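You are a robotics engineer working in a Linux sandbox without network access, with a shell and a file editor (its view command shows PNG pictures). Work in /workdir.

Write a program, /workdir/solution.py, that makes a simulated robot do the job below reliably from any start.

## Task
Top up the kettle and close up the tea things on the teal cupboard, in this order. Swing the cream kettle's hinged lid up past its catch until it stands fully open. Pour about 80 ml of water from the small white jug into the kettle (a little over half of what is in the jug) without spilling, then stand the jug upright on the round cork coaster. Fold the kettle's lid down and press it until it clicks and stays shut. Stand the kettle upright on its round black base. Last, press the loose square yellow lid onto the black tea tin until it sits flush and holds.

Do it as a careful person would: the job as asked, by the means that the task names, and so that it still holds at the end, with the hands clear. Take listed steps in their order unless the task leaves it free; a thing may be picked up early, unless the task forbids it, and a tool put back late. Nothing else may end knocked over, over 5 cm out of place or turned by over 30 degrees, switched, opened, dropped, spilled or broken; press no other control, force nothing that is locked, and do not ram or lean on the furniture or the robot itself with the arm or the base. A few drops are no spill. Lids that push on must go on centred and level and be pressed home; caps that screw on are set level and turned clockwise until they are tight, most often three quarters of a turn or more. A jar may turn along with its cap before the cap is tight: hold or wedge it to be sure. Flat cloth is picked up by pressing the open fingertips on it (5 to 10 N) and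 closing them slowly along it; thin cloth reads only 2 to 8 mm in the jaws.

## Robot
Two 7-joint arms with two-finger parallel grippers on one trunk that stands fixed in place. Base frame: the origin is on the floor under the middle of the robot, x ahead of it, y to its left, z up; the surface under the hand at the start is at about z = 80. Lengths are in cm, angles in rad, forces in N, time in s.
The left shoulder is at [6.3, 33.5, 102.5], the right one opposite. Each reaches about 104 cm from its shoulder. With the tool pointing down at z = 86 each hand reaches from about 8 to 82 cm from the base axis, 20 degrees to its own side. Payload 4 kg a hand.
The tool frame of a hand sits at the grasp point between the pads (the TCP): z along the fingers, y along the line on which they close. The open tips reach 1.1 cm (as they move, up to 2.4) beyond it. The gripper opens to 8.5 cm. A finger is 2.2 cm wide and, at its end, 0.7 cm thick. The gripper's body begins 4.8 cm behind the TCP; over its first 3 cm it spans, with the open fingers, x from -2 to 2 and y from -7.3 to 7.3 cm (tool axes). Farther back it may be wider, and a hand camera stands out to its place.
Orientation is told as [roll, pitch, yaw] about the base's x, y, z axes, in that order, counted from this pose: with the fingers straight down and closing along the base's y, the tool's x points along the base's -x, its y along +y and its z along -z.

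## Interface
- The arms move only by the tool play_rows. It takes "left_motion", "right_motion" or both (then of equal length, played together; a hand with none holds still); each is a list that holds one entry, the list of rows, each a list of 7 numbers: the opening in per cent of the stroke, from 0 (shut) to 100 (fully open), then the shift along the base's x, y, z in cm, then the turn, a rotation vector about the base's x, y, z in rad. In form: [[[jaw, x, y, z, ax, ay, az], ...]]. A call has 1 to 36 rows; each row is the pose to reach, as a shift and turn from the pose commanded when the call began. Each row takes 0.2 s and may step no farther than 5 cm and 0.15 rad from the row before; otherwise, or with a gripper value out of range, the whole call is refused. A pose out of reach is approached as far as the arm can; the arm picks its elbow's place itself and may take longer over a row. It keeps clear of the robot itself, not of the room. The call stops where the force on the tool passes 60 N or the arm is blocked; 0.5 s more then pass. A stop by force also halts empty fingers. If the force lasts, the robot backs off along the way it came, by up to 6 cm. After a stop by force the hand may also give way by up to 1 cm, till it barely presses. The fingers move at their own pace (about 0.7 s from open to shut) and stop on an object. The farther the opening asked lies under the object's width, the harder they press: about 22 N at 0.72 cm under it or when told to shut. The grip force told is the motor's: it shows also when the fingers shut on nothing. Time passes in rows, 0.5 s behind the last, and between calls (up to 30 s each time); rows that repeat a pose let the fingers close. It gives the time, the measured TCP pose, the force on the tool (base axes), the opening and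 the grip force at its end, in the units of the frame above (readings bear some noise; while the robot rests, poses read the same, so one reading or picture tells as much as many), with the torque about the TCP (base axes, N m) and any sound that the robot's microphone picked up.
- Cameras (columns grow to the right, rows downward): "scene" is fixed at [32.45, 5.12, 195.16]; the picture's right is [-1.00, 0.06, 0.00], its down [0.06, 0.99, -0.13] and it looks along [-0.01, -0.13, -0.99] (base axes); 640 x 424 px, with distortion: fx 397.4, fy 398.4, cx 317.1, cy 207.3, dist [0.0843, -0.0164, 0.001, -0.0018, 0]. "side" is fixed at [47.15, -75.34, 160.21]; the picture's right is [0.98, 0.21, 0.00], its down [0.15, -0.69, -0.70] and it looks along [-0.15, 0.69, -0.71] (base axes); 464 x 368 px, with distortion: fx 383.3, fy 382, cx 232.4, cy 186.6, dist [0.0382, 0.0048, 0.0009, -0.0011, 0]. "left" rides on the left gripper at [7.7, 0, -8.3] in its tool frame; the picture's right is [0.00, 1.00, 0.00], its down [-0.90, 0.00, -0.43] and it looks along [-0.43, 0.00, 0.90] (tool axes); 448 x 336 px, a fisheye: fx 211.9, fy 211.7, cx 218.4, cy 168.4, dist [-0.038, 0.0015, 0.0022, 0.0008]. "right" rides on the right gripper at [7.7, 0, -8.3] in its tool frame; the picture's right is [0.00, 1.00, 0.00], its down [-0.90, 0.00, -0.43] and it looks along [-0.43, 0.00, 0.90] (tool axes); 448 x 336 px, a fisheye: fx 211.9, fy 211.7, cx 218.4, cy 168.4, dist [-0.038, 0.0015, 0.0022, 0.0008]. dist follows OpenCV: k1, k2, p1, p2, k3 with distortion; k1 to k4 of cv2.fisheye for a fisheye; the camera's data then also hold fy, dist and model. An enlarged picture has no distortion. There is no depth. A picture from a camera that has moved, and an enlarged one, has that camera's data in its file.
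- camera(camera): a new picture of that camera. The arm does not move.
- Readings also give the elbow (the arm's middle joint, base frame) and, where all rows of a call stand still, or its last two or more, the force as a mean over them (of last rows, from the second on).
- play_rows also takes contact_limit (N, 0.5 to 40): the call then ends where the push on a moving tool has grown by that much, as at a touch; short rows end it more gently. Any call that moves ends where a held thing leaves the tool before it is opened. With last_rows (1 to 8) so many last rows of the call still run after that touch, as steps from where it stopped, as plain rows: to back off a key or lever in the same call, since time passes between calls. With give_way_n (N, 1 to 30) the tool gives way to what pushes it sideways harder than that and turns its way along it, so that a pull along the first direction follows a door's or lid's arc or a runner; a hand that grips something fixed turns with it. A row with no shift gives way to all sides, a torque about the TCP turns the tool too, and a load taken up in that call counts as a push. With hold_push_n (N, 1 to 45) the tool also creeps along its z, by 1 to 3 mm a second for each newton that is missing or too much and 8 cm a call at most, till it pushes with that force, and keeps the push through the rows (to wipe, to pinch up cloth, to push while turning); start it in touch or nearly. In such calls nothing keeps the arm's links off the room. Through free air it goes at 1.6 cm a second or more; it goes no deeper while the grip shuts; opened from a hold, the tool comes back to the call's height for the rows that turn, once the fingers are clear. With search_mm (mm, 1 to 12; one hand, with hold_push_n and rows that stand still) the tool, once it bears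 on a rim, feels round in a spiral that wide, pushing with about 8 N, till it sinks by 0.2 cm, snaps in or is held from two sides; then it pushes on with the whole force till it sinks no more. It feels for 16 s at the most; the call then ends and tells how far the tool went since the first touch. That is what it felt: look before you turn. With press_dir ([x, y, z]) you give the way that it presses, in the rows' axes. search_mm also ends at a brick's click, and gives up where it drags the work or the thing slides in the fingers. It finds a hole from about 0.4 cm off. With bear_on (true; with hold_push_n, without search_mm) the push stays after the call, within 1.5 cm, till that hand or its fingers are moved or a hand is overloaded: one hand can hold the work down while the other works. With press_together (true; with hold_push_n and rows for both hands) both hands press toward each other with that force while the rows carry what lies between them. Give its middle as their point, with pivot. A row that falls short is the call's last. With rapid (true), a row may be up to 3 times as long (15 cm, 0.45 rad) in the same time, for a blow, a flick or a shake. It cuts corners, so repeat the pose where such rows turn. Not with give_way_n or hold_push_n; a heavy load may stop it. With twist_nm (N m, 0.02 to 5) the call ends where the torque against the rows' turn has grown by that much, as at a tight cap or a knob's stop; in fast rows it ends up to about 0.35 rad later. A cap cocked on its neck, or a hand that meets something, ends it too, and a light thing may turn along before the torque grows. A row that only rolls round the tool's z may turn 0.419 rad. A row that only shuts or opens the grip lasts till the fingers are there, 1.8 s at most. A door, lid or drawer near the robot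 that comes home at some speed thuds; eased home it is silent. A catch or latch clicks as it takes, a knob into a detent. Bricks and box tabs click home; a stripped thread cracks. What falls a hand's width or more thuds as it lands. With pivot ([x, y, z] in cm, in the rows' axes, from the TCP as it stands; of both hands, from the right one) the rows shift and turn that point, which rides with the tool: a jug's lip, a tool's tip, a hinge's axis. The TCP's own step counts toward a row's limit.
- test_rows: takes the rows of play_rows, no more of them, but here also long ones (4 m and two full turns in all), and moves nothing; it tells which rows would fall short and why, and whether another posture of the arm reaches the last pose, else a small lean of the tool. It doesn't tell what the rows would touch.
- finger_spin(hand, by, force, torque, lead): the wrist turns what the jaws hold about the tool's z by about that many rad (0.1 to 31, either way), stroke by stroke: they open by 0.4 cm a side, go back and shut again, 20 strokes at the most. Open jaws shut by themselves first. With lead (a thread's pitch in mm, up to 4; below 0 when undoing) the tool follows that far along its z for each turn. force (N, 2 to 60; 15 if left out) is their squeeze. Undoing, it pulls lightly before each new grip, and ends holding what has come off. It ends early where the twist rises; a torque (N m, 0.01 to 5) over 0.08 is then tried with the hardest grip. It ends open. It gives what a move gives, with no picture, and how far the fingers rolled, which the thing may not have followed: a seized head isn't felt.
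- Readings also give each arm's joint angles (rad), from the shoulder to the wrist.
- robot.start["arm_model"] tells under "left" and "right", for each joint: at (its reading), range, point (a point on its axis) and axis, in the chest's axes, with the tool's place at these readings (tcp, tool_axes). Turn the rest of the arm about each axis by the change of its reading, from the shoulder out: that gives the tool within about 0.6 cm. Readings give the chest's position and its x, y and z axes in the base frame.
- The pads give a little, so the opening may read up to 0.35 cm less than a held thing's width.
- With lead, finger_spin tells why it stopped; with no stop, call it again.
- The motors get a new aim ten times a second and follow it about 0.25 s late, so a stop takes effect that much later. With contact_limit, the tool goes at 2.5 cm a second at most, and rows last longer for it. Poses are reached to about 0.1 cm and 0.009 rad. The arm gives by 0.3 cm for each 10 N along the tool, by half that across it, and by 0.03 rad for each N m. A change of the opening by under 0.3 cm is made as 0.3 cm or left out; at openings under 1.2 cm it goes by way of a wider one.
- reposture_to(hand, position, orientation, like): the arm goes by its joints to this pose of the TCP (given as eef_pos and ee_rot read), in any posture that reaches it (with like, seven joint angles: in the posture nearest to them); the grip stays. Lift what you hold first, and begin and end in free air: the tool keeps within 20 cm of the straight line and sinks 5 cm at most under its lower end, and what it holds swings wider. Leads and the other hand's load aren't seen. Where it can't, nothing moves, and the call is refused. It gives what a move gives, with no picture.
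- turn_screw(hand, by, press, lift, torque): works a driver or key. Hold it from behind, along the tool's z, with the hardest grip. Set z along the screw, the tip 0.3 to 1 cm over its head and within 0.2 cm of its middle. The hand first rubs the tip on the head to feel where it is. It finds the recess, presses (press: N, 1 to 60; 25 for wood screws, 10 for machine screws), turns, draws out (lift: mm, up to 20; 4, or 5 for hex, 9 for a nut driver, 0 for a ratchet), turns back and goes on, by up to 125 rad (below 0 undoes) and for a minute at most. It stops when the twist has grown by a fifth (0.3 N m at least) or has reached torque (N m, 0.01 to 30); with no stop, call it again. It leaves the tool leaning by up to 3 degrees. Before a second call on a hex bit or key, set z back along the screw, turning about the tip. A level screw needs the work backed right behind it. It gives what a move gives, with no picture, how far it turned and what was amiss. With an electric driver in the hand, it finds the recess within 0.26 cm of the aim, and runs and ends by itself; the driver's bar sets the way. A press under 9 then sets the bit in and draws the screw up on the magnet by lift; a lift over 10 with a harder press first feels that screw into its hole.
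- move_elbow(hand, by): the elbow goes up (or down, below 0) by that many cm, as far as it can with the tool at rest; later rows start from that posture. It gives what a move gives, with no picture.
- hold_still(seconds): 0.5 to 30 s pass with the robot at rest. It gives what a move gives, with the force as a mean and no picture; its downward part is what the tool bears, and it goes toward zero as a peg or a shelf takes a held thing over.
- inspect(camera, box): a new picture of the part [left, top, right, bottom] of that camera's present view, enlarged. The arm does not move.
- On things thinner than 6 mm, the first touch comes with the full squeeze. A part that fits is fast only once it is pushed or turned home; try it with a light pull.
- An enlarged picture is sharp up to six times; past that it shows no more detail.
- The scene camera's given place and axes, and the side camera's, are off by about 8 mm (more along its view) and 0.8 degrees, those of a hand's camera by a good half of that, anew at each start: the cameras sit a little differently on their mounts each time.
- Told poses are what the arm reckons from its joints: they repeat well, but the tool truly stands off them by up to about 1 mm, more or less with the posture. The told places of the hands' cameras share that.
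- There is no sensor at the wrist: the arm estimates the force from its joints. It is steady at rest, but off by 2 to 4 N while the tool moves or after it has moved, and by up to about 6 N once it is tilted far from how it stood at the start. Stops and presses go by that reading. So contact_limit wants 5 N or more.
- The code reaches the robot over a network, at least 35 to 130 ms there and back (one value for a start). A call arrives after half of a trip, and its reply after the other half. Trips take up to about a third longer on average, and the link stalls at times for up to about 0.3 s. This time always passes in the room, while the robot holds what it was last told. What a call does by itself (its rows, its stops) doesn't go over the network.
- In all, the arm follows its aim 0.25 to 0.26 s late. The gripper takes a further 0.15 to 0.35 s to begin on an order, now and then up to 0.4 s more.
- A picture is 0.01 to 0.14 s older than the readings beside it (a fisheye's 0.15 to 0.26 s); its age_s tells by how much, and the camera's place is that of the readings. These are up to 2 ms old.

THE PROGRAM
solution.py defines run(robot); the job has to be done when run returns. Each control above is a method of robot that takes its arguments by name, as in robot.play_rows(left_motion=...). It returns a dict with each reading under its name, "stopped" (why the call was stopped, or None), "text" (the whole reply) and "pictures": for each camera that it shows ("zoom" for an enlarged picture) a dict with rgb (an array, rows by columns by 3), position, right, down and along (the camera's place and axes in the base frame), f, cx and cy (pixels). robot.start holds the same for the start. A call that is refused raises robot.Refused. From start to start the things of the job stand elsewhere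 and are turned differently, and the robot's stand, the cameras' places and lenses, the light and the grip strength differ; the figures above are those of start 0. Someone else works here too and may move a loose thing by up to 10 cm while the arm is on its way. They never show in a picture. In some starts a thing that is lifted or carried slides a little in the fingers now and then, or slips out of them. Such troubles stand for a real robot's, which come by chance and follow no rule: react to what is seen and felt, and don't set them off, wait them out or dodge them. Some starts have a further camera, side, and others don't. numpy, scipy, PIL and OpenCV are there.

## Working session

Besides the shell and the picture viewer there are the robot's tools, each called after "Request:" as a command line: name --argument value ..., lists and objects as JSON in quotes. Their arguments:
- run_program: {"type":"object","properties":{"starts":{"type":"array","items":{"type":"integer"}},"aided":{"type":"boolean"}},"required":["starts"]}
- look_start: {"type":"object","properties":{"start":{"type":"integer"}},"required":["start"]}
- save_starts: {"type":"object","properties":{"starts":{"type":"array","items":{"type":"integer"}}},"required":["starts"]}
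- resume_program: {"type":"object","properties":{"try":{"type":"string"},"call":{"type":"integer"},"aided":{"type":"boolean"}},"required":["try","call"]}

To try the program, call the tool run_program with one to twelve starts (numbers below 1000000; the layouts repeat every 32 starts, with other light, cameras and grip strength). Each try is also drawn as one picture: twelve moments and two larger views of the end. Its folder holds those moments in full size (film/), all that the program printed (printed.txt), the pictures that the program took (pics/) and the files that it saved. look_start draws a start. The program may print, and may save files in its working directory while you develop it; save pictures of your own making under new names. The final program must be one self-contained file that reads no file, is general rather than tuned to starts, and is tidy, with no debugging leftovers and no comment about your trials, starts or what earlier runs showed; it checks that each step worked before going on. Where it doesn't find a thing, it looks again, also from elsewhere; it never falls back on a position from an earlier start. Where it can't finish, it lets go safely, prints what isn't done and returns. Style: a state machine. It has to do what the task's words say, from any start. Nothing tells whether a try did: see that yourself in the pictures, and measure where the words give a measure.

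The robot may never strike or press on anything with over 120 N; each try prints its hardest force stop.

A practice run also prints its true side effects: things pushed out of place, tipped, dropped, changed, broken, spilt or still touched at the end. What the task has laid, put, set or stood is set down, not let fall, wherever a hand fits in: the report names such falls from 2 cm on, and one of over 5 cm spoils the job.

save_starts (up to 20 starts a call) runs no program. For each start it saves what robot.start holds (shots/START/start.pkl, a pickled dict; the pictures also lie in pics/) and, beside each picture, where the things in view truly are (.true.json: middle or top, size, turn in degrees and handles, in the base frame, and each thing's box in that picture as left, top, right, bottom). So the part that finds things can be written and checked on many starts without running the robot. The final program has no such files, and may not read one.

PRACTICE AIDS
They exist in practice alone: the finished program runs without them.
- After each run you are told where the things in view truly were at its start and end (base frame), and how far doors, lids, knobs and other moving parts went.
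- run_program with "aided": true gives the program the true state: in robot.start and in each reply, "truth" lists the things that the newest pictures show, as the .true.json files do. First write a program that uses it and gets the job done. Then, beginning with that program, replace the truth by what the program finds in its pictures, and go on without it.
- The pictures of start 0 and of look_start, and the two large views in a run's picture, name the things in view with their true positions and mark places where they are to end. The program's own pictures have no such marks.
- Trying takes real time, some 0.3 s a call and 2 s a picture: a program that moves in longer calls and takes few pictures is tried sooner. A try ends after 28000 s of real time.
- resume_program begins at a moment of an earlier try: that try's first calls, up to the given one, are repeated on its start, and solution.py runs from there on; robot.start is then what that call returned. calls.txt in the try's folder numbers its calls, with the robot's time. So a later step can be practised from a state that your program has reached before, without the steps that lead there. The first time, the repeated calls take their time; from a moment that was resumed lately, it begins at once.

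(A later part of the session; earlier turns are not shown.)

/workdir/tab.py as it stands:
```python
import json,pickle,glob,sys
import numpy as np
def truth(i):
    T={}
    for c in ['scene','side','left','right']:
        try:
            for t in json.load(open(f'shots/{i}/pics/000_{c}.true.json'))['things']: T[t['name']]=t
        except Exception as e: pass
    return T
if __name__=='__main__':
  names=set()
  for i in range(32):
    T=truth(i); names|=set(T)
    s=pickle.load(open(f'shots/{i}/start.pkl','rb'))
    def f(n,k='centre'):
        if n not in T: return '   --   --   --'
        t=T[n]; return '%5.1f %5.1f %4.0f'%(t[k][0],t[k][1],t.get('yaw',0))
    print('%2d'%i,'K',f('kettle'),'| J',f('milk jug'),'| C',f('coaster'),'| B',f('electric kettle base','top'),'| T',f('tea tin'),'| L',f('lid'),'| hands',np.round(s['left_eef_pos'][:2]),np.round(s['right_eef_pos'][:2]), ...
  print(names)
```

```bash
cd /workdir && cat src/g_choices.py src/c_options.py
```

```text
# ----------------------------------------------------------------------------- looking ahead

KNOB_OPENING, HANDLE_OPENING, JUG_WIDTH = 4.6, 5.0, 7.1
JUG_LIFT, LID_LIFT = 2.0, 3.0


def cheapest_first(routes):
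    return sorted(routes, key=lambda route: route.cost)


def varied(routes, count):
    """The first of the routes that differ in their hand or hold."""
    firsts = {}
    for route in routes:
        firsts.setdefault((route.hand, id(route.detail[1])), route)
    return list(firsts.values())[:count]


class Choices:
    """Chooses hands, holds and places so that the steps that follow can be done too."""

    def __init__(self, world, planner):
        self.world, self.planner = world, planner

    @contextmanager
    def supposing(self, kettle_open=None, **poses):
        before = dict(self.world.poses), self.world.kettle_open
        self.world.poses.update(poses)
        if kettle_open is not None:
            self.world.kettle_open = kettle_open
        try:
            yield
        finally:
            self.world.poses, self.world.kettle_open = before

    def either_hand(self, options, gap, **how):
        options = list(options)
        return cheapest_first(route for hand in SIDES for route in self.planner.routes(hand, options, gap, **how))

    def swings(self, opening, **how):
        with self.supposing(kettle_open=not opening):
            options = swing_options(self.world.poses["kettle"], opening)
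            return self.either_hand(options, KNOB_OPENING, touch=["kettle"], **how)

    def pours(self, hand, hold, **how):
        options = pour_options(self.world.poses["kettle"], hold)
        return self.planner.routes(hand, options, JUG_WIDTH, Load("jug", inverse(hold)), **how)

    def takes(self, name, **how):
        pose = self.world.poses[name]
        if name == "kettle":
            return self.either_hand(kettle_take_options(pose), HANDLE_OPENING, touch=[name], **how)
        holds, lift = (JUG_TOP_HOLDS, JUG_LIFT) if name == "jug" else (LID_HOLDS, LID_LIFT)
        return self.either_hand(take_options([(pose, 0)], holds, lift), 8.5, touch=[name], **how)

    def puts(self, name, hand, hold, stands, onto=(), hang=KETTLE_HANG, **how):
        if name == "kettle":
            options, gap = kettle_put_options(hold, hang, stands), HANDLE_OPENING
        else:
            options, gap = put_options(hold, stands, JUG_LIFT if name == "jug" else LID_LIFT), 8.5
        return self.planner.routes(hand, options, gap, Load(name, inverse(hold)), touch=onto, **how)

    def transfers(self, name, stands, onto=(), **how):
        """Pairs of routes that take a thing and put it on one of the stands, the cheapest first."""
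        pairs = [(take, put) for take in varied(self.takes(name, keep=40, **how), 5 * self.planner.effort)
                 for put in self.puts(name, take.hand, take.detail[1], stands, onto, joints=take.joints, **how)]
        return sorted(pairs, key=lambda pair: pair[0].cost + pair[1].cost)

    def seats(self, name):
        """The ways in which a thing may stand on its seat. The kettle's handle and switch keep off the mains cord."""
        under, height = SEATS[name]
        pose = self.world.poses[under]
        yaws = yaw_of(pose) + circle(4 if name == "lid" else 24)
        stands = [standing(*pose[:2, 3], yaw, TABLE + height) for yaw in yaws]
        if name != "kettle":
            return [(stand, 0.0) for stand in stands]
        cords = [np.arctan2(*apply(inverse(stand), self.world.poses["plug"][:3, 3])[1::-1]) for stand in stands]
        costs = np.interp(np.degrees(cords), (-180, -110, -60, 30, 70, 110, 180), (2, 2, 6, 6, 0, 0, 2))
        return list(zip(stands, costs))

    def own_room(self, name, poses):
        """The free distance round a thing at each of the poses on the table."""
        spheres = np.array(SPHERES[name])
        return self.world.room(apply(poses, spheres[:, :3]), spheres[:, 3], {name: np.True_}, np.True_).min(axis=1)

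    def free_stands(self, name, spacing, count):
        """Places on the bare top where a thing could stand, costed by their distance from where it is."""
        here = self.world.poses[name]
        front = self.world.wall - CUPBOARD_DEPTH + (10 if name == "kettle" else 6)
        spots = [here[:2, 3], *product(np.arange(front, self.world.wall - 6, spacing), np.arange(-30, 31, spacing))]
        stands = np.array([standing(x, y, yaw) for (x, y), yaw in product(spots, circle(count))])
        return [(stand, apart(here, stand)[0] / 8 + max(0, 3 - room))
                for stand, room in zip(stands, self.own_room(name, stands)) if room > 1.5]

    def pouring_take(self, **how):
        """A way to take the jug from the side, where it stands, from which it can be poured."""
        options = take_options([(self.world.poses["jug"], 0)], JUG_SIDE_HOLDS, JUG_LIFT)
        found = []
        with self.supposing(kettle_open=True):
            for take in self.either_hand(options, 8.5, touch=["jug"], **how):
                hold = take.detail[1]
                pours = self.pours(take.hand, hold, joints=take.joints, **how)
                if len(pours) > 1:
                    direct = self.puts("jug", take.hand, hold, self.seats("jug"), ["coaster"], joints=pours[0].joints)
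                    found.append(take._replace(cost=take.cost + pours[0].cost + (direct[0].cost if direct else 4)))
        return min(found, key=lambda take: take.cost, default=None)

    def pouring_holds(self, **how):
        """The hands and holds with which the kettle could be filled with ease, the best first."""
        found = []
        with self.supposing(kettle_open=True):
            for hold, cost in JUG_SIDE_HOLDS:
                load = Load("jug", inverse(hold))
                options = [option for option in pour_options(self.world.poses["kettle"], hold, heights=(4.0, 5.5))
                           if self.planner.hand_room(np.array(option.poses[:9]), JUG_WIDTH, load).min() > how["tight"]]
                for hand in SIDES:
                    routes = self.planner.routes(hand, options, JUG_WIDTH, ignore=["jug"], keep=8, tries=6, **how)
                    if routes and routes[0].cost < 5:
                        found.append((routes[0].cost + cost, hand, hold))
        return sorted(found, key=lambda entry: entry[0])

    def jug_move(self, **how):
        """Routes that move the jug to where it can be taken for pouring."""
        stands = self.free_stands("jug", 7.0, 12)
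        tried, found = [], []
        for _, hand, hold in self.pouring_holds(**how):
            with self.supposing(kettle_open=True):
                options = take_options(stands, [(hold, 0)], JUG_LIFT)
                takes = self.planner.routes(hand, options, 8.5, ignore=["jug"], keep=60, tries=5, **how)
            for stand in [take.detail[0] for take in takes if id(take.detail[0]) not in tried][:3]:
                tried.append(id(stand))
                with self.supposing(jug=stand):
                    take = self.pouring_take(**how)
                pairs = take and self.transfers("jug", [(stand, 0)], tight=0.4)
                if pairs:
                    found.append((take.cost + pairs[0][0].cost + pairs[0][1].cost, pairs[0]))
            if len(found) >= 3:
                break
        return min(found, key=lambda entry: entry[0], default=(0, None))[1]

    def slides(self, stands):
        """For each of the stands in turn that can be reached, a route that slides the kettle there by its handle."""
        here = self.world.poses["kettle"]
        options = take_options([(here, 0)], KETTLE_HOLDS, 0.1)
        grips = self.either_hand(options, HANDLE_OPENING, touch=["kettle"], tight=0.3)
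        needed = min(1.2, self.own_room("kettle", here[None])[0] - 0.2)
        for stand in stands if grips else []:
            paths = [(sliding(here, stand, long_way, lead), 2 * long_way + 0.3 * abs(lead))
                     for long_way, lead in product((0, 1), (0, -1, 1))]
            paths = [(path, cost) for path, cost in paths if self.own_room("kettle", path).min() > needed]
            found = []
            for grip in varied(grips, 6):
                hold = grip.detail[1]
                options = [Option(list(shift(z=0.1) @ path @ hold), cost) for path, cost in paths]
                for slide in self.planner.routes(grip.hand, options, HANDLE_OPENING, Load("kettle", inverse(hold)),
                                                 joints=grip.joints, tight=min(0.3, needed), tries=1):
                    poses = grip.poses[:2] + slide.poses
                    found.append(grip._replace(poses=poses, detail=stand, cost=grip.cost + slide.cost))
            if found:
                yield cheapest_first(found)[0]

    def kettle_slide(self, serves):
        """A route that slides the kettle to where it serves. Near places with the handle to the right come first."""
        def rank(entry):
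            stand, cost = entry
            chance = self.planner.random.uniform(0, self.planner.effort)
            return cost + 1.5 * stand[1, 0] + max(0, stand[0, 3] - 50) / 4 + chance

        ranked = sorted(self.free_stands("kettle", 6.0, 8), key=rank)
        for route in islice(self.slides(stand for stand, _ in ranked), 8):
            with self.supposing(kettle=route.detail):
                if serves():
                    return route


# ----------------------------------------------------------------------------- ways of doing each step

HINGE, KNOB, KNOB_TOP, LID_SWING = (6.1, 0, 19.9), (-1.35, 0, 22.25), 22.75, np.radians(82)
KETTLE_TOE, KETTLE_HANG, KETTLE_LIFT = (-7.3, 0, 0), np.radians(33), 3.5
JUG_LIP, POUR_END = (-3.95, 0, 10), np.radians(80)
STAND_OFF = 9.0


def backed(pose, distance=STAND_OFF):
    return pose @ shift(z=-distance)


def knob_pose(swing, camera_side, leans, sideways):
    """The tool on the knob of the lid at that angle, in the kettle's frame."""
    part = swing / LID_SWING
    lean = (leans[0] + part * (leans[1] - leans[0]), sideways * (0.35 + 0.65 * part))
    return tool_at(apply(turn(y=swing, about=HINGE), KNOB), camera_side, lean, beyond=1.55 + 0.3 * abs(sideways))


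def swing_options(kettle, opening):
    """Take the knob, swing the lid along its arc and draw back."""
    angles = np.linspace(0, LID_SWING, 13)[::1 if opening else -1]
    for side, first, last, sideways in product((0, np.pi), (-0.25, 0, 0.25), (-0.2, 0, 0.25, 0.5), (0, -0.25, 0.25)):
        arc = [kettle @ knob_pose(angle, side, (first, last), sideways) for angle in angles]
        yield Option([backed(arc[0], 5)] + arc + [backed(arc[-1], 5)], 2 * abs(first) + abs(last) + 6 * abs(sideways))


def press_options(point):
    """Press down on a point with the tips of the shut fingers."""
    for side, (size, toward) in product(circle(12), [(0, 0)] + list(product((0.15, 0.3), circle(6)))):
        touch = tool_at(point, side, size * np.array([np.cos(toward), np.sin(toward)]), beyond=2.4)
        yield Option([shift(z=3) @ touch, touch], 5 * size)


def put_options(hold, stands, lift):
    """Lower a held thing onto one of the stands and draw the hand back. hold is the tool in the thing's frame."""
    for stand, cost in stands:
        yield Option([shift(z=lift) @ stand @ hold, stand @ hold, backed(stand @ hold, 6)], cost, (stand, 0))


def take_options(stands, holds, lift):
    """Reach for a thing by one of the holds and lift it."""
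    for (stand, extra), (hold, cost) in product(stands, holds):
        pose = stand @ hold
        yield Option([backed(pose), pose, shift(z=lift) @ pose], cost + extra, (stand, hold))


# From above round the neck, to move the upright jug.
JUG_TOP_HOLDS = [(turn(z=side + off) @ tool_at((0, 0, 8.8), 0, (lean, 0)), 4 * abs(lean) + abs(off))
                 for side in (0, np.pi) for off in (0, -0.5, 0.5) for lean in (0, -0.2, 0.2, -0.4, 0.4)]
# From the side with one finger through the handle: the jug cannot swivel between the pads as it pours.
JUG_SIDE_HOLDS = [(tool_at((0, 0, 6.15), -side * np.pi / 2, (0, side * lean)), cost)
                  for side in (-1, 1) for lean, cost in ((1.0, 0), (1.15, 0.1), (1.3, 0.3), (0.88, 0.8))]
KETTLE_HOLDS = [(tool_at((8.3, 0, 18.3 if abs(lean) < 0.3 else 18.7), side, (lean, 0)), 2 * abs(lean - 0.25))
                for side in (0, np.pi) for lean in (0.25, 0.5, 0.75, 0, -0.2, -0.4)]
LID_HOLDS = [(turn(z=side) @ tool_at((0, 0, 1.45 + 1.1 * abs(lean)), 0, (lean, 0)), 3 * abs(lean))
             for side in circle(4) for lean in (0, -0.2, 0.2, -0.4, 0.4)]


def pouring_jug(mouth, tilt, height):
    """The jug at that tilt, its lip over the kettle's mouth, which is a pose with x toward the jug."""
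    back = np.interp(tilt, (0, 0.45, 0.8, 1.1), (5.0, 3.5, 2.5, 2.0))
    rise = max(height, np.interp(tilt, (0, 0.45, 0.8, 1.1), (12.5, 10.0, 6.5, 4.0)))
    return mouth @ shift(back, 0, rise) @ turn(y=-tilt) @ shift(*-np.array(JUG_LIP))


def pour_options(kettle, hold, heights=(4.0, 5.5, 7.0)):
    for side, off, height in product(circle(24), (0.5, 2.0), heights):
        mouth = kettle @ shift(-off, 0, 19.7) @ turn(z=side)
        tilts = np.linspace(0, POUR_END, 9)
        poses = [pouring_jug(mouth, tilt, height) @ hold for tilt in np.r_[tilts, tilts[-2::-1]]]
        yield Option(poses, 0.6 * (height - 4.0) + 0.5 * off, (mouth, height))


def rocking(kettle, hold, hanging=None, hang=KETTLE_HANG, drag=0.0, swing=0.0):
    """The tool while it rocks the kettle over its toe to the angle at which it hangs, dragging and swinging it.

    A kettle that leans is righted on the way, and its handle may swivel between the pads from hold to hanging.
    """
    righted = standing(*kettle[:2, 3], yaw_of(kettle), kettle[2, 3])
    return [blend(kettle, righted, part) @ turn(z=swing * max(0, 1.2 * part - 0.2), about=KETTLE_TOE)
            @ shift(drag * part) @ turn(y=-part * hang, about=KETTLE_TOE)
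            @ (hold if hanging is None else blend(hold, hanging, part))
            for part in np.linspace(0, 1, 7)]


def kettle_take_options(kettle):
    """Take the kettle by its handle, rock it over and lift it. On the bare top it may be dragged and swung too."""
    drags, swings = ((0, 5, 10), (0, -0.5, 0.5)) if kettle[2, 3] < TABLE + 0.5 else ((0,), (0,))
    for (hold, cost), drag, swing in product(KETTLE_HOLDS, drags, swings):
        rock = rocking(kettle, hold, drag=drag, swing=swing)
        poses = [backed(rock[0], 6)] + rock + [shift(z=KETTLE_LIFT) @ rock[-1]]
        yield Option(poses, cost + 0.1 * abs(drag - 5) + 2 * abs(swing), (kettle, hold))


def kettle_put_options(hold, hang, stands):
    """Lower the hanging kettle onto its toe and rock it down."""
    for (stand, cost), swivel in product(stands, (0, -0.25, 0.25)):
        rock = rocking(stand, hold @ turn(y=swivel), hold, hang)[::-1]
        poses = [shift(z=TABLE + KETTLE_LIFT - stand[2, 3]) @ rock[0]] + rock + [backed(rock[-1], 4)]
        yield Option(poses, cost + 12 * abs(swivel), (stand, swivel))


def sliding(start, goal, long_way, lead):
    """The kettle's poses as it slides from start to goal. With lead, it turns earlier or later than it moves."""
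    angle = yaw_of(goal @ inverse(start))
    angle -= long_way * np.sign(angle) * 2 * np.pi
    parts = np.linspace(0, 1, 13)
    moved, turned = (np.clip(parts * (1 + abs(lead)) - max(0, sign * lead), 0, 1) for sign in (1, -1))
    return np.array([shift(*move * (goal[:3, 3] - start[:3, 3])) @ start @ turn(z=part * angle)
                     for move, part in zip(moved, turned)])


def look_options(point, distance, slants):
    """Have a point in front of the camera and clear of the fingers, seen at one of the slants from straight above."""
    for (slant, cost), toward, side in product(slants, circle(8), circle(8)):
        if slant or not toward:
            sight = tool_at(point, side, slant * np.array([np.cos(toward), np.sin(toward)]))
            for off in (0.0, 0.2):
                yield Option([sight @ shift(z=-distance) @ turn(y=off) @ shift(-7.7, 0, 8.4)], cost + off)


def overview_options(hand, outward):
    """High over the cupboard, the camera on the far side and looking down."""
    for x, camera in product((38, 34), (0, -0.4, 0.4)):
        yield Option([tool_at((x, SIDES[hand] * outward, 116), camera, (-0.55, 0))], abs(camera) + (38 - x) / 8)
```

```bash
cd /workdir && cat dev/cord.py dev/r_go.py dev/sum.sh; for r in 039_start114 039_start112 039_start104 039_start99 039_start106 034_start82 033_start72; do echo == $r; sed -n '/^move_kettle/,/^set_lid/p' runs/$r/log.txt | cut -c1-150; done
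```

```text
import sys; sys.path.insert(0,'/workdir/dev'); sys.path.insert(0,'/workdir')
from meas import *
from tab import truth
ims=[]
for i in range(32):
    s=pickle.load(open(f'shots/{i}/start.pkl','rb')); T=truth(i); B=A(*T['electric kettle base']['top']); c=Cam(s['pictures']['scene'])
    g=np.arange(-22,22,.2); X,Y=np.meshgrid(B[0]+g+5,B[1]-g-3); P=np.stack([X,Y,np.full_like(X,81)],-1); uv=c.proj(P).astype(np.float32)
    im=cv2.remap(c.rgb,uv[...,0],uv[...,1],cv2.INTER_CUBIC)[...,::-1]; im=(255*(im/255.)**.6).astype(np.uint8).copy()
    y=D(T['electric kettle base']['yaw']); cv2.circle(im,(int(85+np.cos(y)*45),int(95-np.sin(y)*45)),3,(0,0,255),-1)
    cv2.putText(im,'%d'%i,(3,14),0,.5,(0,0,255),1); ims.append(im)
    print(i,B[:2],T['electric kettle base']['yaw'],T.get('kettle cord',{}).get('centre'),T.get('kettle plug',{}).get('centre'))
sheet(ims,'v/a.png',8)

def run(robot):
    global Job
    job,state=restore(robot,STATE)
    job.resume_at=getattr(job,'resume_at','arrange')
    for n in STOP: setattr(job,n,lambda:'done')
    survey=job.survey
    def first(): job.survey=survey; job.visits['survey']=0; return state
    job.survey=first; Job=lambda robot:job
    plain_run(robot)
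#!/bin/bash
# sum.sh NNN : the notable lines of a batch
for d in /workdir/runs/$1_*; do echo "== $(basename $d): $(grep -oE '^[a-z_]+ call' $d/log.txt | cut -d' ' -f1 | tr '\n' ' ')| water $(grep -E '^   water' $d/log.txt | awk '{printf $2" "}')| lid looks $(grep -c held_lid $d/log.txt)"; grep -E '!!|TROUBLE|thud|left the tool' $d/log.txt | cut -c1-150; grep -v "^$" $d/printed.txt | tail -4 | cut -c1-200; done
== 039_start114
move_kettle call 126 t300
   034 r study_base (60.0 -39.0 80.0 y17 t0) s0.88/48 err [0.09 0.02 0.  ] y0 true tilt 1
   035 r correction_kettle (59.1 -14.4 80.0 y95 t0) s0.69/101 err [ 0.04 -0.19  0.  ] y0 true tilt 0
   037 r held_kettle (58.8 -11.0 87.5 y95 t32) moved 0.5/1 gap 2.35 s0.77/77+0.80/75 err [-0.   -0.15 -0.06] y-0 true tilt 32
   038 l correction_base (60.0 -39.0 80.0 y17 t0) s0.63/49 err [0.09 0.02 0.  ] y0 true tilt 1
   039 r held_kettle (59.7 -40.0 87.3 y78 t32) moved 0.1/0 gap 2.35 s0.75/76 err [-0.06 -0.25 -0.12] y-0 true tilt 32
     ~ 145 stopped in row 12 (right hand): the force on the tool changed by as much as was asked; the commanded pose now lies on the row's line, as fa
check_kettle call 147 t350
   040 r study_kettle (59.8 -40.0 82.5 y73 t1) s0.68/153 err [-0.19 -0.06 -0.08] y0 true tilt 1
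   041 r confirm_base (61.6 -41.1 80.0 y17 t0) s1.00/6 err [ 0.2  -0.19  0.  ] y0 true tilt 1
move_kettle call 152 t359
   042 r correction_kettle (59.8 -40.0 82.6 y73 t1) s0.65/111 err [-0.1  -0.15 -0.03] y0 true tilt 1
   043 r held_kettle (59.8 -39.9 90.2 y73 t37) moved 1.1/3 gap 2.35 s0.71/84 err [-0.09 -0.14 -0.07] y0 true tilt 37
   044 l correction_base (61.6 -41.1 80.0 y17 t0) s0.62/33 err [ 0.1  -0.29  0.  ] y0 true tilt 1
   045 r held_kettle (62.2 -38.8 87.2 y-104 t34) moved 1.1/4 gap 2.35 s0.78/80 err [-0.   -0.19 -0.18] y-1 true tilt 34
     ~ 167 stopped in row 18 (right hand): the force on the tool changed by as much as was asked; the commanded pose now lies on the row's line, as fa
check_kettle call 169 t408
   046 r study_kettle (62.9 -39.8 82.6 y-99 t8) s0.74/123 err [ 0.02 -0.14 -0.09] y0 true tilt 8
   047 r confirm_base (63.2 -41.0 80.0 y17 t0) s0.85/13 err [ 0.05 -0.02  0.  ] y0 true tilt 2
set_lid call 175 t418
== 039_start112
move_kettle call 104 t255
   028 r study_base (52.7 -35.0 80.0 y42 t0) s0.92/48 err [0.16 0.07 0.  ] y0 true tilt 0
   029 r correction_kettle (40.0 -7.7 80.0 y-97 t0) s0.86/108 err [ 0.01 -0.01 -0.  ] y0 true tilt 0
   031 r held_kettle (39.7 -10.6 87.4 y-96 t30) moved 1.0/3 gap 2.37 s0.83/94+0.78/61 err [ 0.02 -0.    0.19] y-0 true tilt 30
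   032 l correction_base (52.7 -35.0 80.0 y42 t0) s0.74/23 err [0.16 0.07 0.  ] y0 true tilt 0
   034 r held_kettle (53.0 -34.0 87.2 y-109 t30) moved 0.1/0 gap 2.37 s0.76/29+0.84/57 err [ 0.02 -0.05  0.12] y0 true tilt 29
     ~ 123 stopped in row 12 (right hand): the force on the tool changed by as much as was asked; the commanded pose now lies on the row's line, as fa
check_kettle call 125 t304
   035 r study_kettle (53.3 -35.8 82.0 y-106 t3) s0.77/153 err [ 0.04 -0.01  0.04] y0 true tilt 3
   036 r confirm_base (53.8 -35.9 80.0 y42 t0) s0.95/16 err [0.06 0.12 0.  ] y0 true tilt 0
set_lid call 131 t312
== 039_start104
move_kettle call 108 t259
   029 r study_base (55.1 -43.6 80.0 y30 t0) s0.59/48 err [0.15 0.39 0.  ] y0 true tilt 2
   030 r correction_kettle (54.4 -17.1 80.0 y-55 t0) s0.93/65 err [-0.1   0.16 -0.  ] y1 true tilt 0
   032 r held_kettle (56.2 -19.7 87.3 y-55 t31) moved 0.7/2 gap 2.37 s0.76/74+0.77/31 err [-0.01  0.11 -0.1 ] y-0 true tilt 31
   033 l correction_base (55.1 -43.6 80.0 y30 t0) s0.68/24 err [0.15 0.39 0.  ] y0 true tilt 2
   034 r held_kettle (55.6 -42.0 87.0 y-104 t29) moved 0.8/3 gap 2.37 s0.89/27 err [ 0.06  0.48 -0.32] y1 true tilt 31
     ~ 128 stopped in row 13 (right hand): the force on the tool changed by as much as was asked; the commanded pose now lies on the row's line, as fa
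check_kettle call 130 t311
   035 r study_kettle (57.7 -43.8 82.4 y-104 t6) s0.66/151 err [ 0.08  0.04 -0.22] y0 true tilt 6
   036 r confirm_base (58.1 -44.5 80.0 y30 t0) s0.80/22 err [ 0.18 -0.15  0.  ] y0 true tilt 2
set_lid call 135 t320
== 039_start99
move_kettle call 99 t252
   027 r study_base (58.3 -33.4 80.0 y138 t0) s0.60/48 err [-0.07  0.2   0.  ] y0 true tilt 2
   028 r correction_kettle (50.6 -11.0 80.0 y-90 t0) s0.84/103 err [-0.01 -0.02 -0.  ] y0 true tilt 0
   030 r held_kettle (50.7 -14.0 87.4 y-90 t30) moved 1.0/3 gap 2.36 s0.75/102+0.81/50 err [-0.02  0.04  0.1 ] y0 true tilt 30
   031 l correction_base (58.3 -33.4 80.0 y138 t0) s0.59/29 err [-0.07  0.2   0.  ] y0 true tilt 2
   033 r held_kettle (58.4 -32.2 87.0 y-101 t30) moved 0.3/1 gap 2.36 s0.91/46+0.85/48 err [-0.12  0.16 -0.03] y0 true tilt 30
     ~ 119 stopped in row 19 (right hand): the force on the tool changed by as much as was asked; the commanded pose now lies on the row's line, as fa
check_kettle call 121 t301
   034 r study_kettle (58.4 -33.6 82.1 y-102 t4) s0.78/157 err [-0.13  0.06 -0.09] y1 true tilt 4
   035 r confirm_base (58.4 -33.5 80.0 y138 t0) s0.72/22 err [-0.17 -0.    0.  ] y0 true tilt 2
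set_lid call 127 t310
== 039_start106
move_kettle call 103 t251
   029 r study_base (51.3 -39.2 80.0 y0 t0) s0.60/48 err [-0.01  0.15  0.  ] y0 true tilt 2
   030 r correction_kettle (52.7 -17.5 80.0 y28 t0) s0.91/55 err [-0.13 -0.18  0.  ] y0 true tilt 0
   032 r held_kettle (55.7 -16.1 87.4 y29 t31) moved 0.5/2 gap 2.37 s0.65/61+0.83/18 err [-0.15 -0.11 -0.13] y1 true tilt 32
   033 l correction_base (51.3 -39.2 80.0 y0 t0) s0.52/42 err [-0.01  0.15  0.  ] y0 true tilt 2
   034 r held_kettle (51.1 -39.5 87.4 y75 t33) moved 0.7/2 gap 2.37 s1.00/19 err [-0.04 -0.01 -0.14] y-0 true tilt 33
     ~ 122 stopped in row 20 (right hand): the force on the tool changed by as much as was asked; the commanded pose now lies on the row's line, as fa
check_kettle call 124 t303
   035 r study_kettle (51.8 -38.2 81.6 y75 t0) s0.75/156 err [-0.11 -0.17  0.01] y0 true tilt 0
   036 r confirm_base (52.2 -38.6 80.0 y0 t0) s0.83/23 err [-0.09 -0.18  0.  ] y0 true tilt 0
set_lid call 130 t313
== 034_start82
move_kettle call 0 t305
   000 r study_base (60.1 -39.0 80.0 y108 t0) s0.85/48 err [0.21 0.   0.  ] y0 true tilt 1
   001 r correction_kettle (59.4 -14.2 80.0 y96 t0) s0.76/107 err [-0.    0.09  0.  ] y-0 true tilt 0
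     ~ 11 stopped in row 7 (right hand): the held thing left the tool; the commanded pose is now the measured one
  TROUBLE the thing slipped out of the fingers
survey call 16 t342
check_kettle call 29 t362
   006 r study_kettle (59.7 -15.4 80.0 y96 t0) s0.85/123 err [0.12 0.05 0.  ] y0 true tilt 0
   007 r confirm_base (60.1 -39.0 80.0 y66 t0) s0.82/41 err [0.23 0.02 0.  ] y0 true tilt 1
move_kettle call 34 t386
   008 r study_base (60.0 -38.9 80.0 y66 t0) s0.75/48 err [0.12 0.14 0.  ] y0 true tilt 1
   009 r correction_kettle (59.6 -15.4 80.0 y96 t0) s0.81/101 err [0.09 0.1  0.  ] y-0 true tilt 0
     ~ 44 stopped in row 9 (right hand): the held thing left the tool; the commanded pose is now the measured one
  TROUBLE the thing slipped out of the fingers
survey call 49 t422
check_kettle call 62 t441
   014 r study_kettle (59.9 -16.9 80.0 y96 t0) s0.84/124 err [0.09 0.05 0.  ] y0 true tilt 0
   015 r confirm_base (60.2 -38.9 80.0 y78 t0) s0.82/41 err [0.25 0.07 0.  ] y0 true tilt 1
move_kettle call 67 t466
   016 r study_base (60.0 -38.9 80.0 y78 t0) s0.77/48 err [0.14 0.13 0.  ] y0 true tilt 1
   017 r correction_kettle (59.8 -17.0 80.0 y96 t0) s0.79/110 err [-0.03  0.03  0.  ] y0 true tilt 0
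   019 r held_kettle (59.4 -14.2 87.2 y96 t29) moved 1.2/4 gap 2.34 s0.74/68+0.72/83 err [-0.01  0.06 -0.05] y0 true tilt 30
   020 l correction_base (60.0 -38.9 80.0 y78 t0) s0.87/32 err [0.14 0.13 0.  ] y0 true tilt 1
   021 r held_kettle (59.9 -38.4 86.6 y-88 t29) moved 0.5/0 gap 2.34 s0.71/79 err [-0.06 -0.3   0.38] y0 true tilt 32
     ~ 86 stopped in row 12 (right hand): the force on the tool changed by as much as was asked; the commanded pose now lies on the row's line, as far
check_kettle call 88 t521
   022 r study_kettle (62.8 -37.3 83.1 y-86 t10) s0.80/142 err [-0.02 -0.08 -0.17] y0 true tilt 10
   023 r confirm_base (63.1 -38.4 80.0 y78 t0) s0.67/16 err [0.03 0.13 0.  ] y0 true tilt 1
move_kettle call 94 t531
   024 r correction_kettle (62.8 -37.2 83.1 y-86 t10) s0.61/119 err [ 0.03  0.01 -0.14] y0 true tilt 10
  TROUBLE the kettle does not lie in the fingers as it should
survey call 109 t578
check_kettle call 121 t596
   030 r study_kettle (60.2 -37.5 82.6 y-84 t1) s0.75/163 err [0.13 0.01 0.07] y-1 true tilt 1
   031 l confirm_base (65.4 -39.6 80.0 y17 t0) s0.56/27 err [ 1.39 -0.68  0.  ] y0 true tilt 1 !!
  TROUBLE the base is hidden
survey call 130 t629
check_kettle call 143 t649
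   036 r study_kettle (60.2 -37.5 82.6 y-84 t1) s0.75/159 err [ 0.12 -0.02  0.07] y-1 true tilt 1
   037 l confirm_base (65.3 -39.7 80.0 y161 t0) s0.57/27 err [ 1.32 -0.82  0.  ] y0 true tilt 1 !!
  TROUBLE the base is hidden
survey call 152 t682
check_kettle call 165 t702
   042 r study_kettle (60.2 -37.5 82.6 y-84 t1) s0.75/168 err [ 0.11 -0.01  0.03] y-1 true tilt 1
   043 l confirm_base (65.3 -39.7 80.0 y125 t0) s0.61/27 err [ 1.29 -0.8   0.  ] y0 true tilt 1 !!
  TROUBLE the base is hidden
survey call 174 t736
check_kettle call 187 t756
   048 r study_kettle (60.2 -37.5 82.6 y-84 t1) s0.75/164 err [ 0.12 -0.03  0.04] y-1 true tilt 1
   049 l confirm_base (65.4 -39.7 80.0 y161 t0) s0.56/27 err [ 1.39 -0.83  0.  ] y0 true tilt 1 !!
  TROUBLE the base is hidden
survey call 196 t788
== 033_start72
move_kettle call 0 t272
   000 r study_base (55.2 -44.1 80.0 y102 t0) s0.54/48 err [ 0.35 -0.06  0.  ] y0 true tilt 2
   001 r correction_kettle (54.5 -17.1 80.0 y-56 t0) s0.91/66 err [-0.07  0.08 -0.  ] y-0 true tilt 0
   003 r held_kettle (56.0 -19.8 87.3 y-56 t31) moved 0.8/2 gap 2.35 s0.76/76+0.82/27 err [-0.02 -0.02 -0.11] y-1 true tilt 30
   004 l correction_base (55.2 -44.1 80.0 y102 t0) s0.58/24 err [ 0.35 -0.06  0.  ] y0 true tilt 2
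   005 r held_kettle (55.4 -42.4 87.0 y-92 t28) moved 0.6/2 gap 2.35 s0.85/26 err [ 0.03  0.32 -0.25] y-0 true tilt 30
     ~ 20 stopped in row 13 (right hand): the force on the tool changed by as much as was asked; the commanded pose now lies on the row's line, as far
check_kettle call 22 t324
   006 r study_kettle (57.3 -43.6 82.5 y-90 t5) s0.64/110 err [ 0.18 -0.02 -0.26] y-0 true tilt 6
   007 r confirm_base (56.8 -45.0 80.0 y102 t0) s0.78/20 err [ 0.12 -0.22  0.  ] y0 true tilt 2
move_kettle call 27 t333
   008 r correction_kettle (57.1 -43.6 82.6 y-90 t5) s0.81/79 err [-0.01  0.08 -0.14] y-0 true tilt 6
   009 r held_kettle (56.6 -42.3 90.0 y-93 t37) moved 0.3/1 gap 2.35 s0.80/45 err [0.04 0.09 0.04] y0 true tilt 37
   010 l correction_base (56.8 -45.0 80.0 y102 t0) s0.46/29 err [ 0.12 -0.52  0.  ] y0 true tilt 2 !!
   011 r held_kettle (57.0 -43.9 88.3 y-93 t39) moved 0.4/1 gap 2.35 s0.80/51 err [0.17 0.04 0.24] y0 true tilt 37
     ~ 41 stopped in row 8 (right hand): the force on the tool changed by as much as was asked; the commanded pose now lies on the row's line, as far 
check_kettle call 43 t372
   012 r study_kettle (57.7 -44.8 82.6 y-89 t5) s0.71/161 err [ 0.1   0.04 -0.01] y1 true tilt 6
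   013 r confirm_base (57.4 -45.6 80.0 y102 t0) s0.68/24 err [ 0.23 -0.14  0.  ] y0 true tilt 2
```

```bash
cd /workdir && cat src/d_controls.py; sed -n 1,140p src/b_planner.py
```

```text
# ----------------------------------------------------------------------------- moving

# The length and the angle of one row.
BRISK, STEADY, GENTLE = (4.5, 0.12), (2.6, 0.09), (1.2, 0.06)
CREEP, TRICKLE, FEEL = (0.4, 0.03), (0.5, 0.015), (0.12, 0.01)
HOME_POSTURE = [-0.52, -0.32, 0.0, 1.89, -0.29, 1.1, 0.6]


class Slipped(Trouble):
    """A held thing left the fingers."""


class Controls:
    """The robot's controls, in terms of tool poses."""

    def __init__(self, robot, planner):
        self.robot, self.planner = robot, planner
        self.readings = dict(robot.start)
        self.openings = {hand: 8.5 for hand in SIDES}
        self.heard = Counter()

    def call(self, control, **arguments):
        try:
            reply = getattr(self.robot, control)(**arguments)
        except self.robot.Refused as refusal:
            raise Trouble(f"{control} was refused: {refusal}")
        self.readings.update(reply)
        self.heard.update(re.findall(r"click|snap", " ".join(re.findall(r"heard:.*", reply["text"]))))
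        for hand in SIDES:
            self.planner.joints[hand] = np.array(self.readings[f"{hand}_joint angles"])
        return reply

    def pose(self, hand):
        rotation = Rotation.from_euler("xyz", self.readings[f"{hand}_ee_rot"]).as_matrix()
        return rigid(rotation @ FINGERS_DOWN, self.readings[f"{hand}_eef_pos"])

    def gap(self, hand):
        return self.readings[f"{hand}_finger_gap"]

    def motion(self, hand, steps):
        """The argument that has one row for each pose."""
        start, steps = self.pose(hand), np.asarray(steps)
        rows = np.c_[np.full(len(steps), self.openings[hand] / 0.085), steps[:, :3, 3] - start[:3, 3],
                     rotation_between(start, steps)]
        return {f"{hand}_motion": [rows.clip(max=100).tolist()]}

    def can_follow(self, route):
        """Whether the robot's own test finds a route in reach."""
        try:
            reply = self.robot.test_rows(**self.motion(route.hand, [*route.way, *route.poses[1:]]))
        except self.robot.Refused:
            return False
        return "would fall short" not in reply["text"]

    def play(self, hand, steps, **limits):
        """Play one row for each pose, and tell why the call was stopped, if it was."""
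        reply = self.call("play_rows", **self.motion(hand, steps), **limits)
        if "left the tool" in reply["text"]:
            raise Slipped("the thing slipped out of the fingers")
        return reply["stopped"]

    def move(self, hand, poses, pace, rest=0, slack=1.5, **limits):
        """Go through the poses and rest for some rows. With limits, tell whether they ended the move."""
        steps = steps_along([self.pose(hand)] + list(poses), pace[0] / 2, pace[1] / 2)
        while len(steps):
            start = self.pose(hand)
            fits = apart(start, steps[:2 * (33 - rest)])[1] < 2.0
            count = len(fits) if fits.all() else fits.argmin()
            rows = steps_along([start] + list(steps[:count]), *pace, eased=True)
            steps = steps[count:]
            stopped = self.play(hand, np.concatenate([rows] + [rows[-1:]] * rest)[:36], **limits)
            if stopped and limits:
                return True
            distance, angle = apart(self.pose(hand), rows[-1])
            if stopped or distance > slack or angle > slack / 15:
                raise Trouble(f"the {hand} hand did not get where it should ({stopped or 'it fell short'})")
        return False

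    def travel(self, hand, options, pace=BRISK):
        """Take the empty hand to the best of the options."""
        gap = max(self.gap(hand), self.openings[hand])
        options = list(options)
        route = self.planner.insist(lambda: self.planner.routes(hand, options, gap, tries=16), f"move the {hand} hand")
        self.move(hand, route.way, pace, rest=2)

    def park(self, hand):
        """Take the hand out of the way, to where its camera has an overview, and the arm to its home posture."""
        options = list(overview_options(hand, 42))
        home, here = options[0].poses[0], self.pose(hand)
        if apart(here, home)[0] > 1:
            aside = [Option([rigid(turn(z=angle)[:3, :3] @ here[:3, :3], home[:3, 3])], 8) for angle in circle(6)]
            self.travel(hand, options + aside)
        if np.abs(self.planner.joints[hand] - HOME_POSTURE).max() > 0.15:
            angles = Rotation.from_matrix(home[:3, :3] @ FINGERS_DOWN).as_euler("xyz").tolist()
            self.call("reposture_to", hand=hand, position=home[:3, 3].tolist(), orientation=angles, like=HOME_POSTURE)
        self.openings[hand] = 8.5
        self.wait(hand, 3)

    def wait(self, hand, rows, **limits):
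        return self.play(hand, [self.pose(hand)] * rows, **limits)

    def grip(self, hand, opening):
        """Drive the fingers to an opening and give the one they reach."""
        self.openings[hand] = opening
        self.wait(hand, 5)
        return self.gap(hand)


# ----------------------------------------------------------------------------- shapes

# What stands in the way, as upright cylinders in the thing's frame: x, y, radius, bottom, top.
KETTLE_BODY = [(0, 0, 7.9, 0, 6), (0, 0, 7.4, 6, 12), (0, 0, 6.8, 12, 17), (0, 0, 6.2, 17, 19.9),
               (-6.4, 0, 1.8, 15.5, 19.8), (7.3, 0, 1.3, 16.8, 20.3), (9.7, 0, 1.4, 16.5, 19.4),
               (12.1, 0, 1.6, 4, 19), (9.5, 0, 1.6, 3, 6), (4.5, -8.9, 1.8, 0, 3.2)]
SHUT_LID = [(0, 0, 4.0, 19.9, 21.1), (-1.35, 0, 1.3, 21, 22.8)]
OPEN_LID = [(5.3, y, 1.3, 19.9, 30.3) for y in (-4.6, -2.3, 0, 2.3, 4.6)] + [(7.0, 0, 1.3, 26.2, 28.8)]
CYLINDERS = {
    "jug": [(0, 0, 3.8, 0, 6), (0, 0, 3.2, 6, 10), (-3.0, 0, 1.0, 8.5, 10), (4.6, 0, 1.0, 2.5, 9.4),
            (6.6, 0, 1.0, 3.5, 9)],
    "tin": [(x, y, 2.6, 0, 11.4) for x in (-1.6, 1.6) for y in (-1.6, 1.6)],
    "lid": [(0, 0, 5.3, 0, 1.9)],
    "coaster": [(0, 0, 5.0, 0, 0.6)],
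    "base": [(0, 0, 9.0, 0, 2.3)],
    "plug": [(0, 0, 3.2, -5, 3)],
}

# What is carried, as spheres in the thing's frame: x, y, z, radius.
SPHERES = {
    "jug": [(0, 0, 3.8, 3.8), (0, 0, 6.7, 3.2), (-3.2, 0, 9.4, 0.8), (6.0, 0, 7.6, 1.6), (6.0, 0, 4.8, 1.4)]
    + [(r * np.cos(a), r * np.sin(a), z, 0.8) for a in circle(6) for r, z in ((2.3, 9.3), (2.0, 0.8))],
    "lid": [(x, y, 0.9, 0.9) for x in (-2.9, 0, 2.9) for y in (-2.9, 0, 2.9)],
    "kettle": [(0, 0, 7.5, 7.4), (0, 0, 14.5, 6.7), (-6.6, 0, 18.4, 1.6), (11.9, 0, 17, 1.8), (12.1, 0, 12, 1.6),
               (11.5, 0, 6, 1.8), (4.6, -9.1, 2.2, 1.4)]
    + [(r * np.cos(a), r * np.sin(a), z, 1.8) for a in circle(10) for r, z in ((6.0, 1.8), (4.4, 18.5))],
}
FINGER_SPHERES = 4

# What each thing is to stand on in the end, and how high above the top that is.
SEATS = {"jug": ("coaster", 0.6), "kettle": ("base", 1.7), "lid": ("tin", 10.1)}


def hand_spheres(gap):
    """The hand as spheres in the tool frame, the fingers first."""
    tip, knuckle = 2.4 - 1.3 * (gap / 8.5) ** 2, 6.0 + 1.3 * gap / 8.5
    paired = [(0, gap / 2 + 0.3, tip - 1.1, 1.1), (0, gap / 2 + 0.9, tip - 3.6, 1.4),
              (0, knuckle - 1.9, -5.2, 1.7), (0, knuckle - 1.9, -8.4, 1.9), (0, 1.8, -6.9, 2.1),
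              (-1.0, knuckle - 1.0, -6.5, 1.0), (1.0, knuckle - 1.0, -6.5, 1.0),
              (-3.9, 1.2, -9.5, 1.6), (-3.9, 1.2, -11.0, 1.6), (6.3, 3.0, -15.1, 1.9)]
    middle = [(8.0, 0, -9.8, 2.0), (5.3, 0, -11.8, 2.2), (6.3, 0, -15.1, 1.9), (0, 0, -11.8, 3.8), (0, 0, -15.2, 3.9),
              (0, 0, -19.0, 4.2), (0, 0, -23.0, 4.8), (0, 0, -27.0, 5.0), (0, 0, -31.0, 5.6)]
    return np.array([(x, side * y, z, r) for x, y, z, r in paired for side in (-1, 1)] + middle)


class World:
    """Where the things stand, and how much room they leave."""

    ROBOT = [(6, 33, 6.5, 0, 108), (6, -33, 6.5, 0, 108), (-3, 0, 6, 0, 200)]

    def __init__(self):
        self.poses = {}
        self.wall = 62.0
        self.kettle_open = False
        self.clutter = []

    def cylinders(self, name):
        if name == "kettle":
            return KETTLE_BODY + (OPEN_LID if self.kettle_open else SHUT_LID)
        return self.clutter if name == "clutter" else CYLINDERS[name]

    def bears(self, name):
        """Whether the thing that belongs on this one stands on it."""
        return any(under == name and top in self.poses and self.poses[top][2, 3] > TABLE + 0.3
                   for top, (under, _) in SEATS.items())

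    def room(self, centres, radii, exempt=None, on_table=False):
        """The free distance round each sphere. exempt maps a thing to the spheres that may touch it."""
        room = np.minimum(self.wall - centres[..., 0], centres[..., 2] - TABLE + 9 * on_table)
        for x, y, radius, _, top in self.ROBOT:
            side = np.hypot(centres[..., 0] - x, centres[..., 1] - y) - radius
            room = np.minimum(room, np.maximum(side, centres[..., 2] - top))
        for name, pose in self.poses.items():
            parts = np.array(self.cylinders(name))
            middles = apply(pose, parts[:, :3] * (1, 1, 0))
            extent = (np.hypot(parts[:, 0], parts[:, 1]) + parts[:, 2]).max()
            near = centres[..., 2] - radii < pose[2, 3] + parts[:, 4].max() + 5
            near &= np.hypot(centres[..., 0] - pose[0, 3], centres[..., 1] - pose[1, 3]) - radii < extent + 5
            if exempt and name in exempt:
                near &= ~exempt[name]
            offsets = centres[near][:, None] - middles
            side = np.hypot(offsets[..., 0], offsets[..., 1]) - parts[:, 2]
            ends = np.maximum(offsets[..., 2] - parts[:, 4], parts[:, 3] - offsets[..., 2])
            distance = np.where((side > 0) & (ends > 0), np.hypot(side, ends), np.maximum(side, ends))
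            room[near] = np.minimum(room[near], distance.min(axis=1))
        return room - radii

    def hidden(self, eye, points, but):
        """The share of the points that things other than one hide from an eye."""
        sights = points[:, None] + np.linspace(0.15, 0.85, 8)[:, None] * (eye - points)[:, None]
        return (self.room(sights, 0.0, {name: np.True_ for name in but}).min(axis=1) < 0).mean()


# ----------------------------------------------------------------------------- planning

class Arm:
    """One arm's kinematics, for many postures at once."""

    def __init__(self, model, chest):
        self.rest = np.array(model["at"])
        self.limits = np.array(model["range"])
        self.points = np.array(model["point"]) + chest
        self.axes = unit(np.array(model["axis"]))
        self.tool = rigid(np.array(model["tool_axes"]).T, np.array(model["tcp"]) + chest)
        self.shoulder = self.points[1]
        self.twists = np.zeros((7, 4, 4))
        self.twists[:, :3, :3] = np.cross(np.eye(3), self.axes[:, None])
        self.twists[:, :3, 3] = np.cross(self.points, self.axes)

    def chain(self, joints):
        """The tool's pose, and a point on each joint with its axis."""
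        change = (joints - self.rest)[..., None, None]
        links = np.eye(4) + np.sin(change) * self.twists + (1 - np.cos(change)) * (self.twists @ self.twists)
        for index in range(1, 7):
            links[:, index] = links[:, index - 1] @ links[:, index]
        points = np.einsum("njab,jb->nja", links[..., :3, :3], self.points) + links[..., :3, 3]
        return links[:, 6] @ self.tool, points, np.einsum("njab,jb->nja", links[..., :3, :3], self.axes)

    def follow(self, start, paths):
        """The postures along tool paths of equal length, with the least joint motion as the robot does it."""
        joints, postures, places = np.tile(start, (len(paths), 1)), [], []
        for goal in np.swapaxes(paths, 0, 1):
            for _ in range(2):
                tool, points, axes = self.chain(joints)
                twist = 0.5 * np.cross(tool[:, :3, :3], goal[:, :3, :3], axis=1).sum(axis=2)
                error = np.concatenate([(goal[:, :3, 3] - tool[:, :3, 3]) / 100, twist], axis=1)
                jacobian = np.concatenate([np.cross(axes, tool[:, None, :3, 3] - points) / 100, axes], axis=2)
                square = np.swapaxes(jacobian, 1, 2) @ jacobian + 1e-5 * np.eye(6)
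                joints = joints + np.clip((jacobian @ np.linalg.solve(square, error[..., None]))[..., 0], -0.6, 0.6)
            postures.append(joints)
            places.append(points[:, (1, 3, 5)])
        return np.stack(postures, axis=1), np.stack(places, axis=1)

    @staticmethod
    def link_centres(places):
        """Points along the upper arm and the forearm, from the places of shoulder, elbow and wrist."""
        weights = [(0.6, 0.4, 0), (0.3, 0.7, 0), (0, 1, 0), (0, 0.75, 0.25), (0, 0.5, 0.5), (0, 0.25, 0.75)]
        return np.einsum("kj,...ja->...ka", np.array(weights), places)
```

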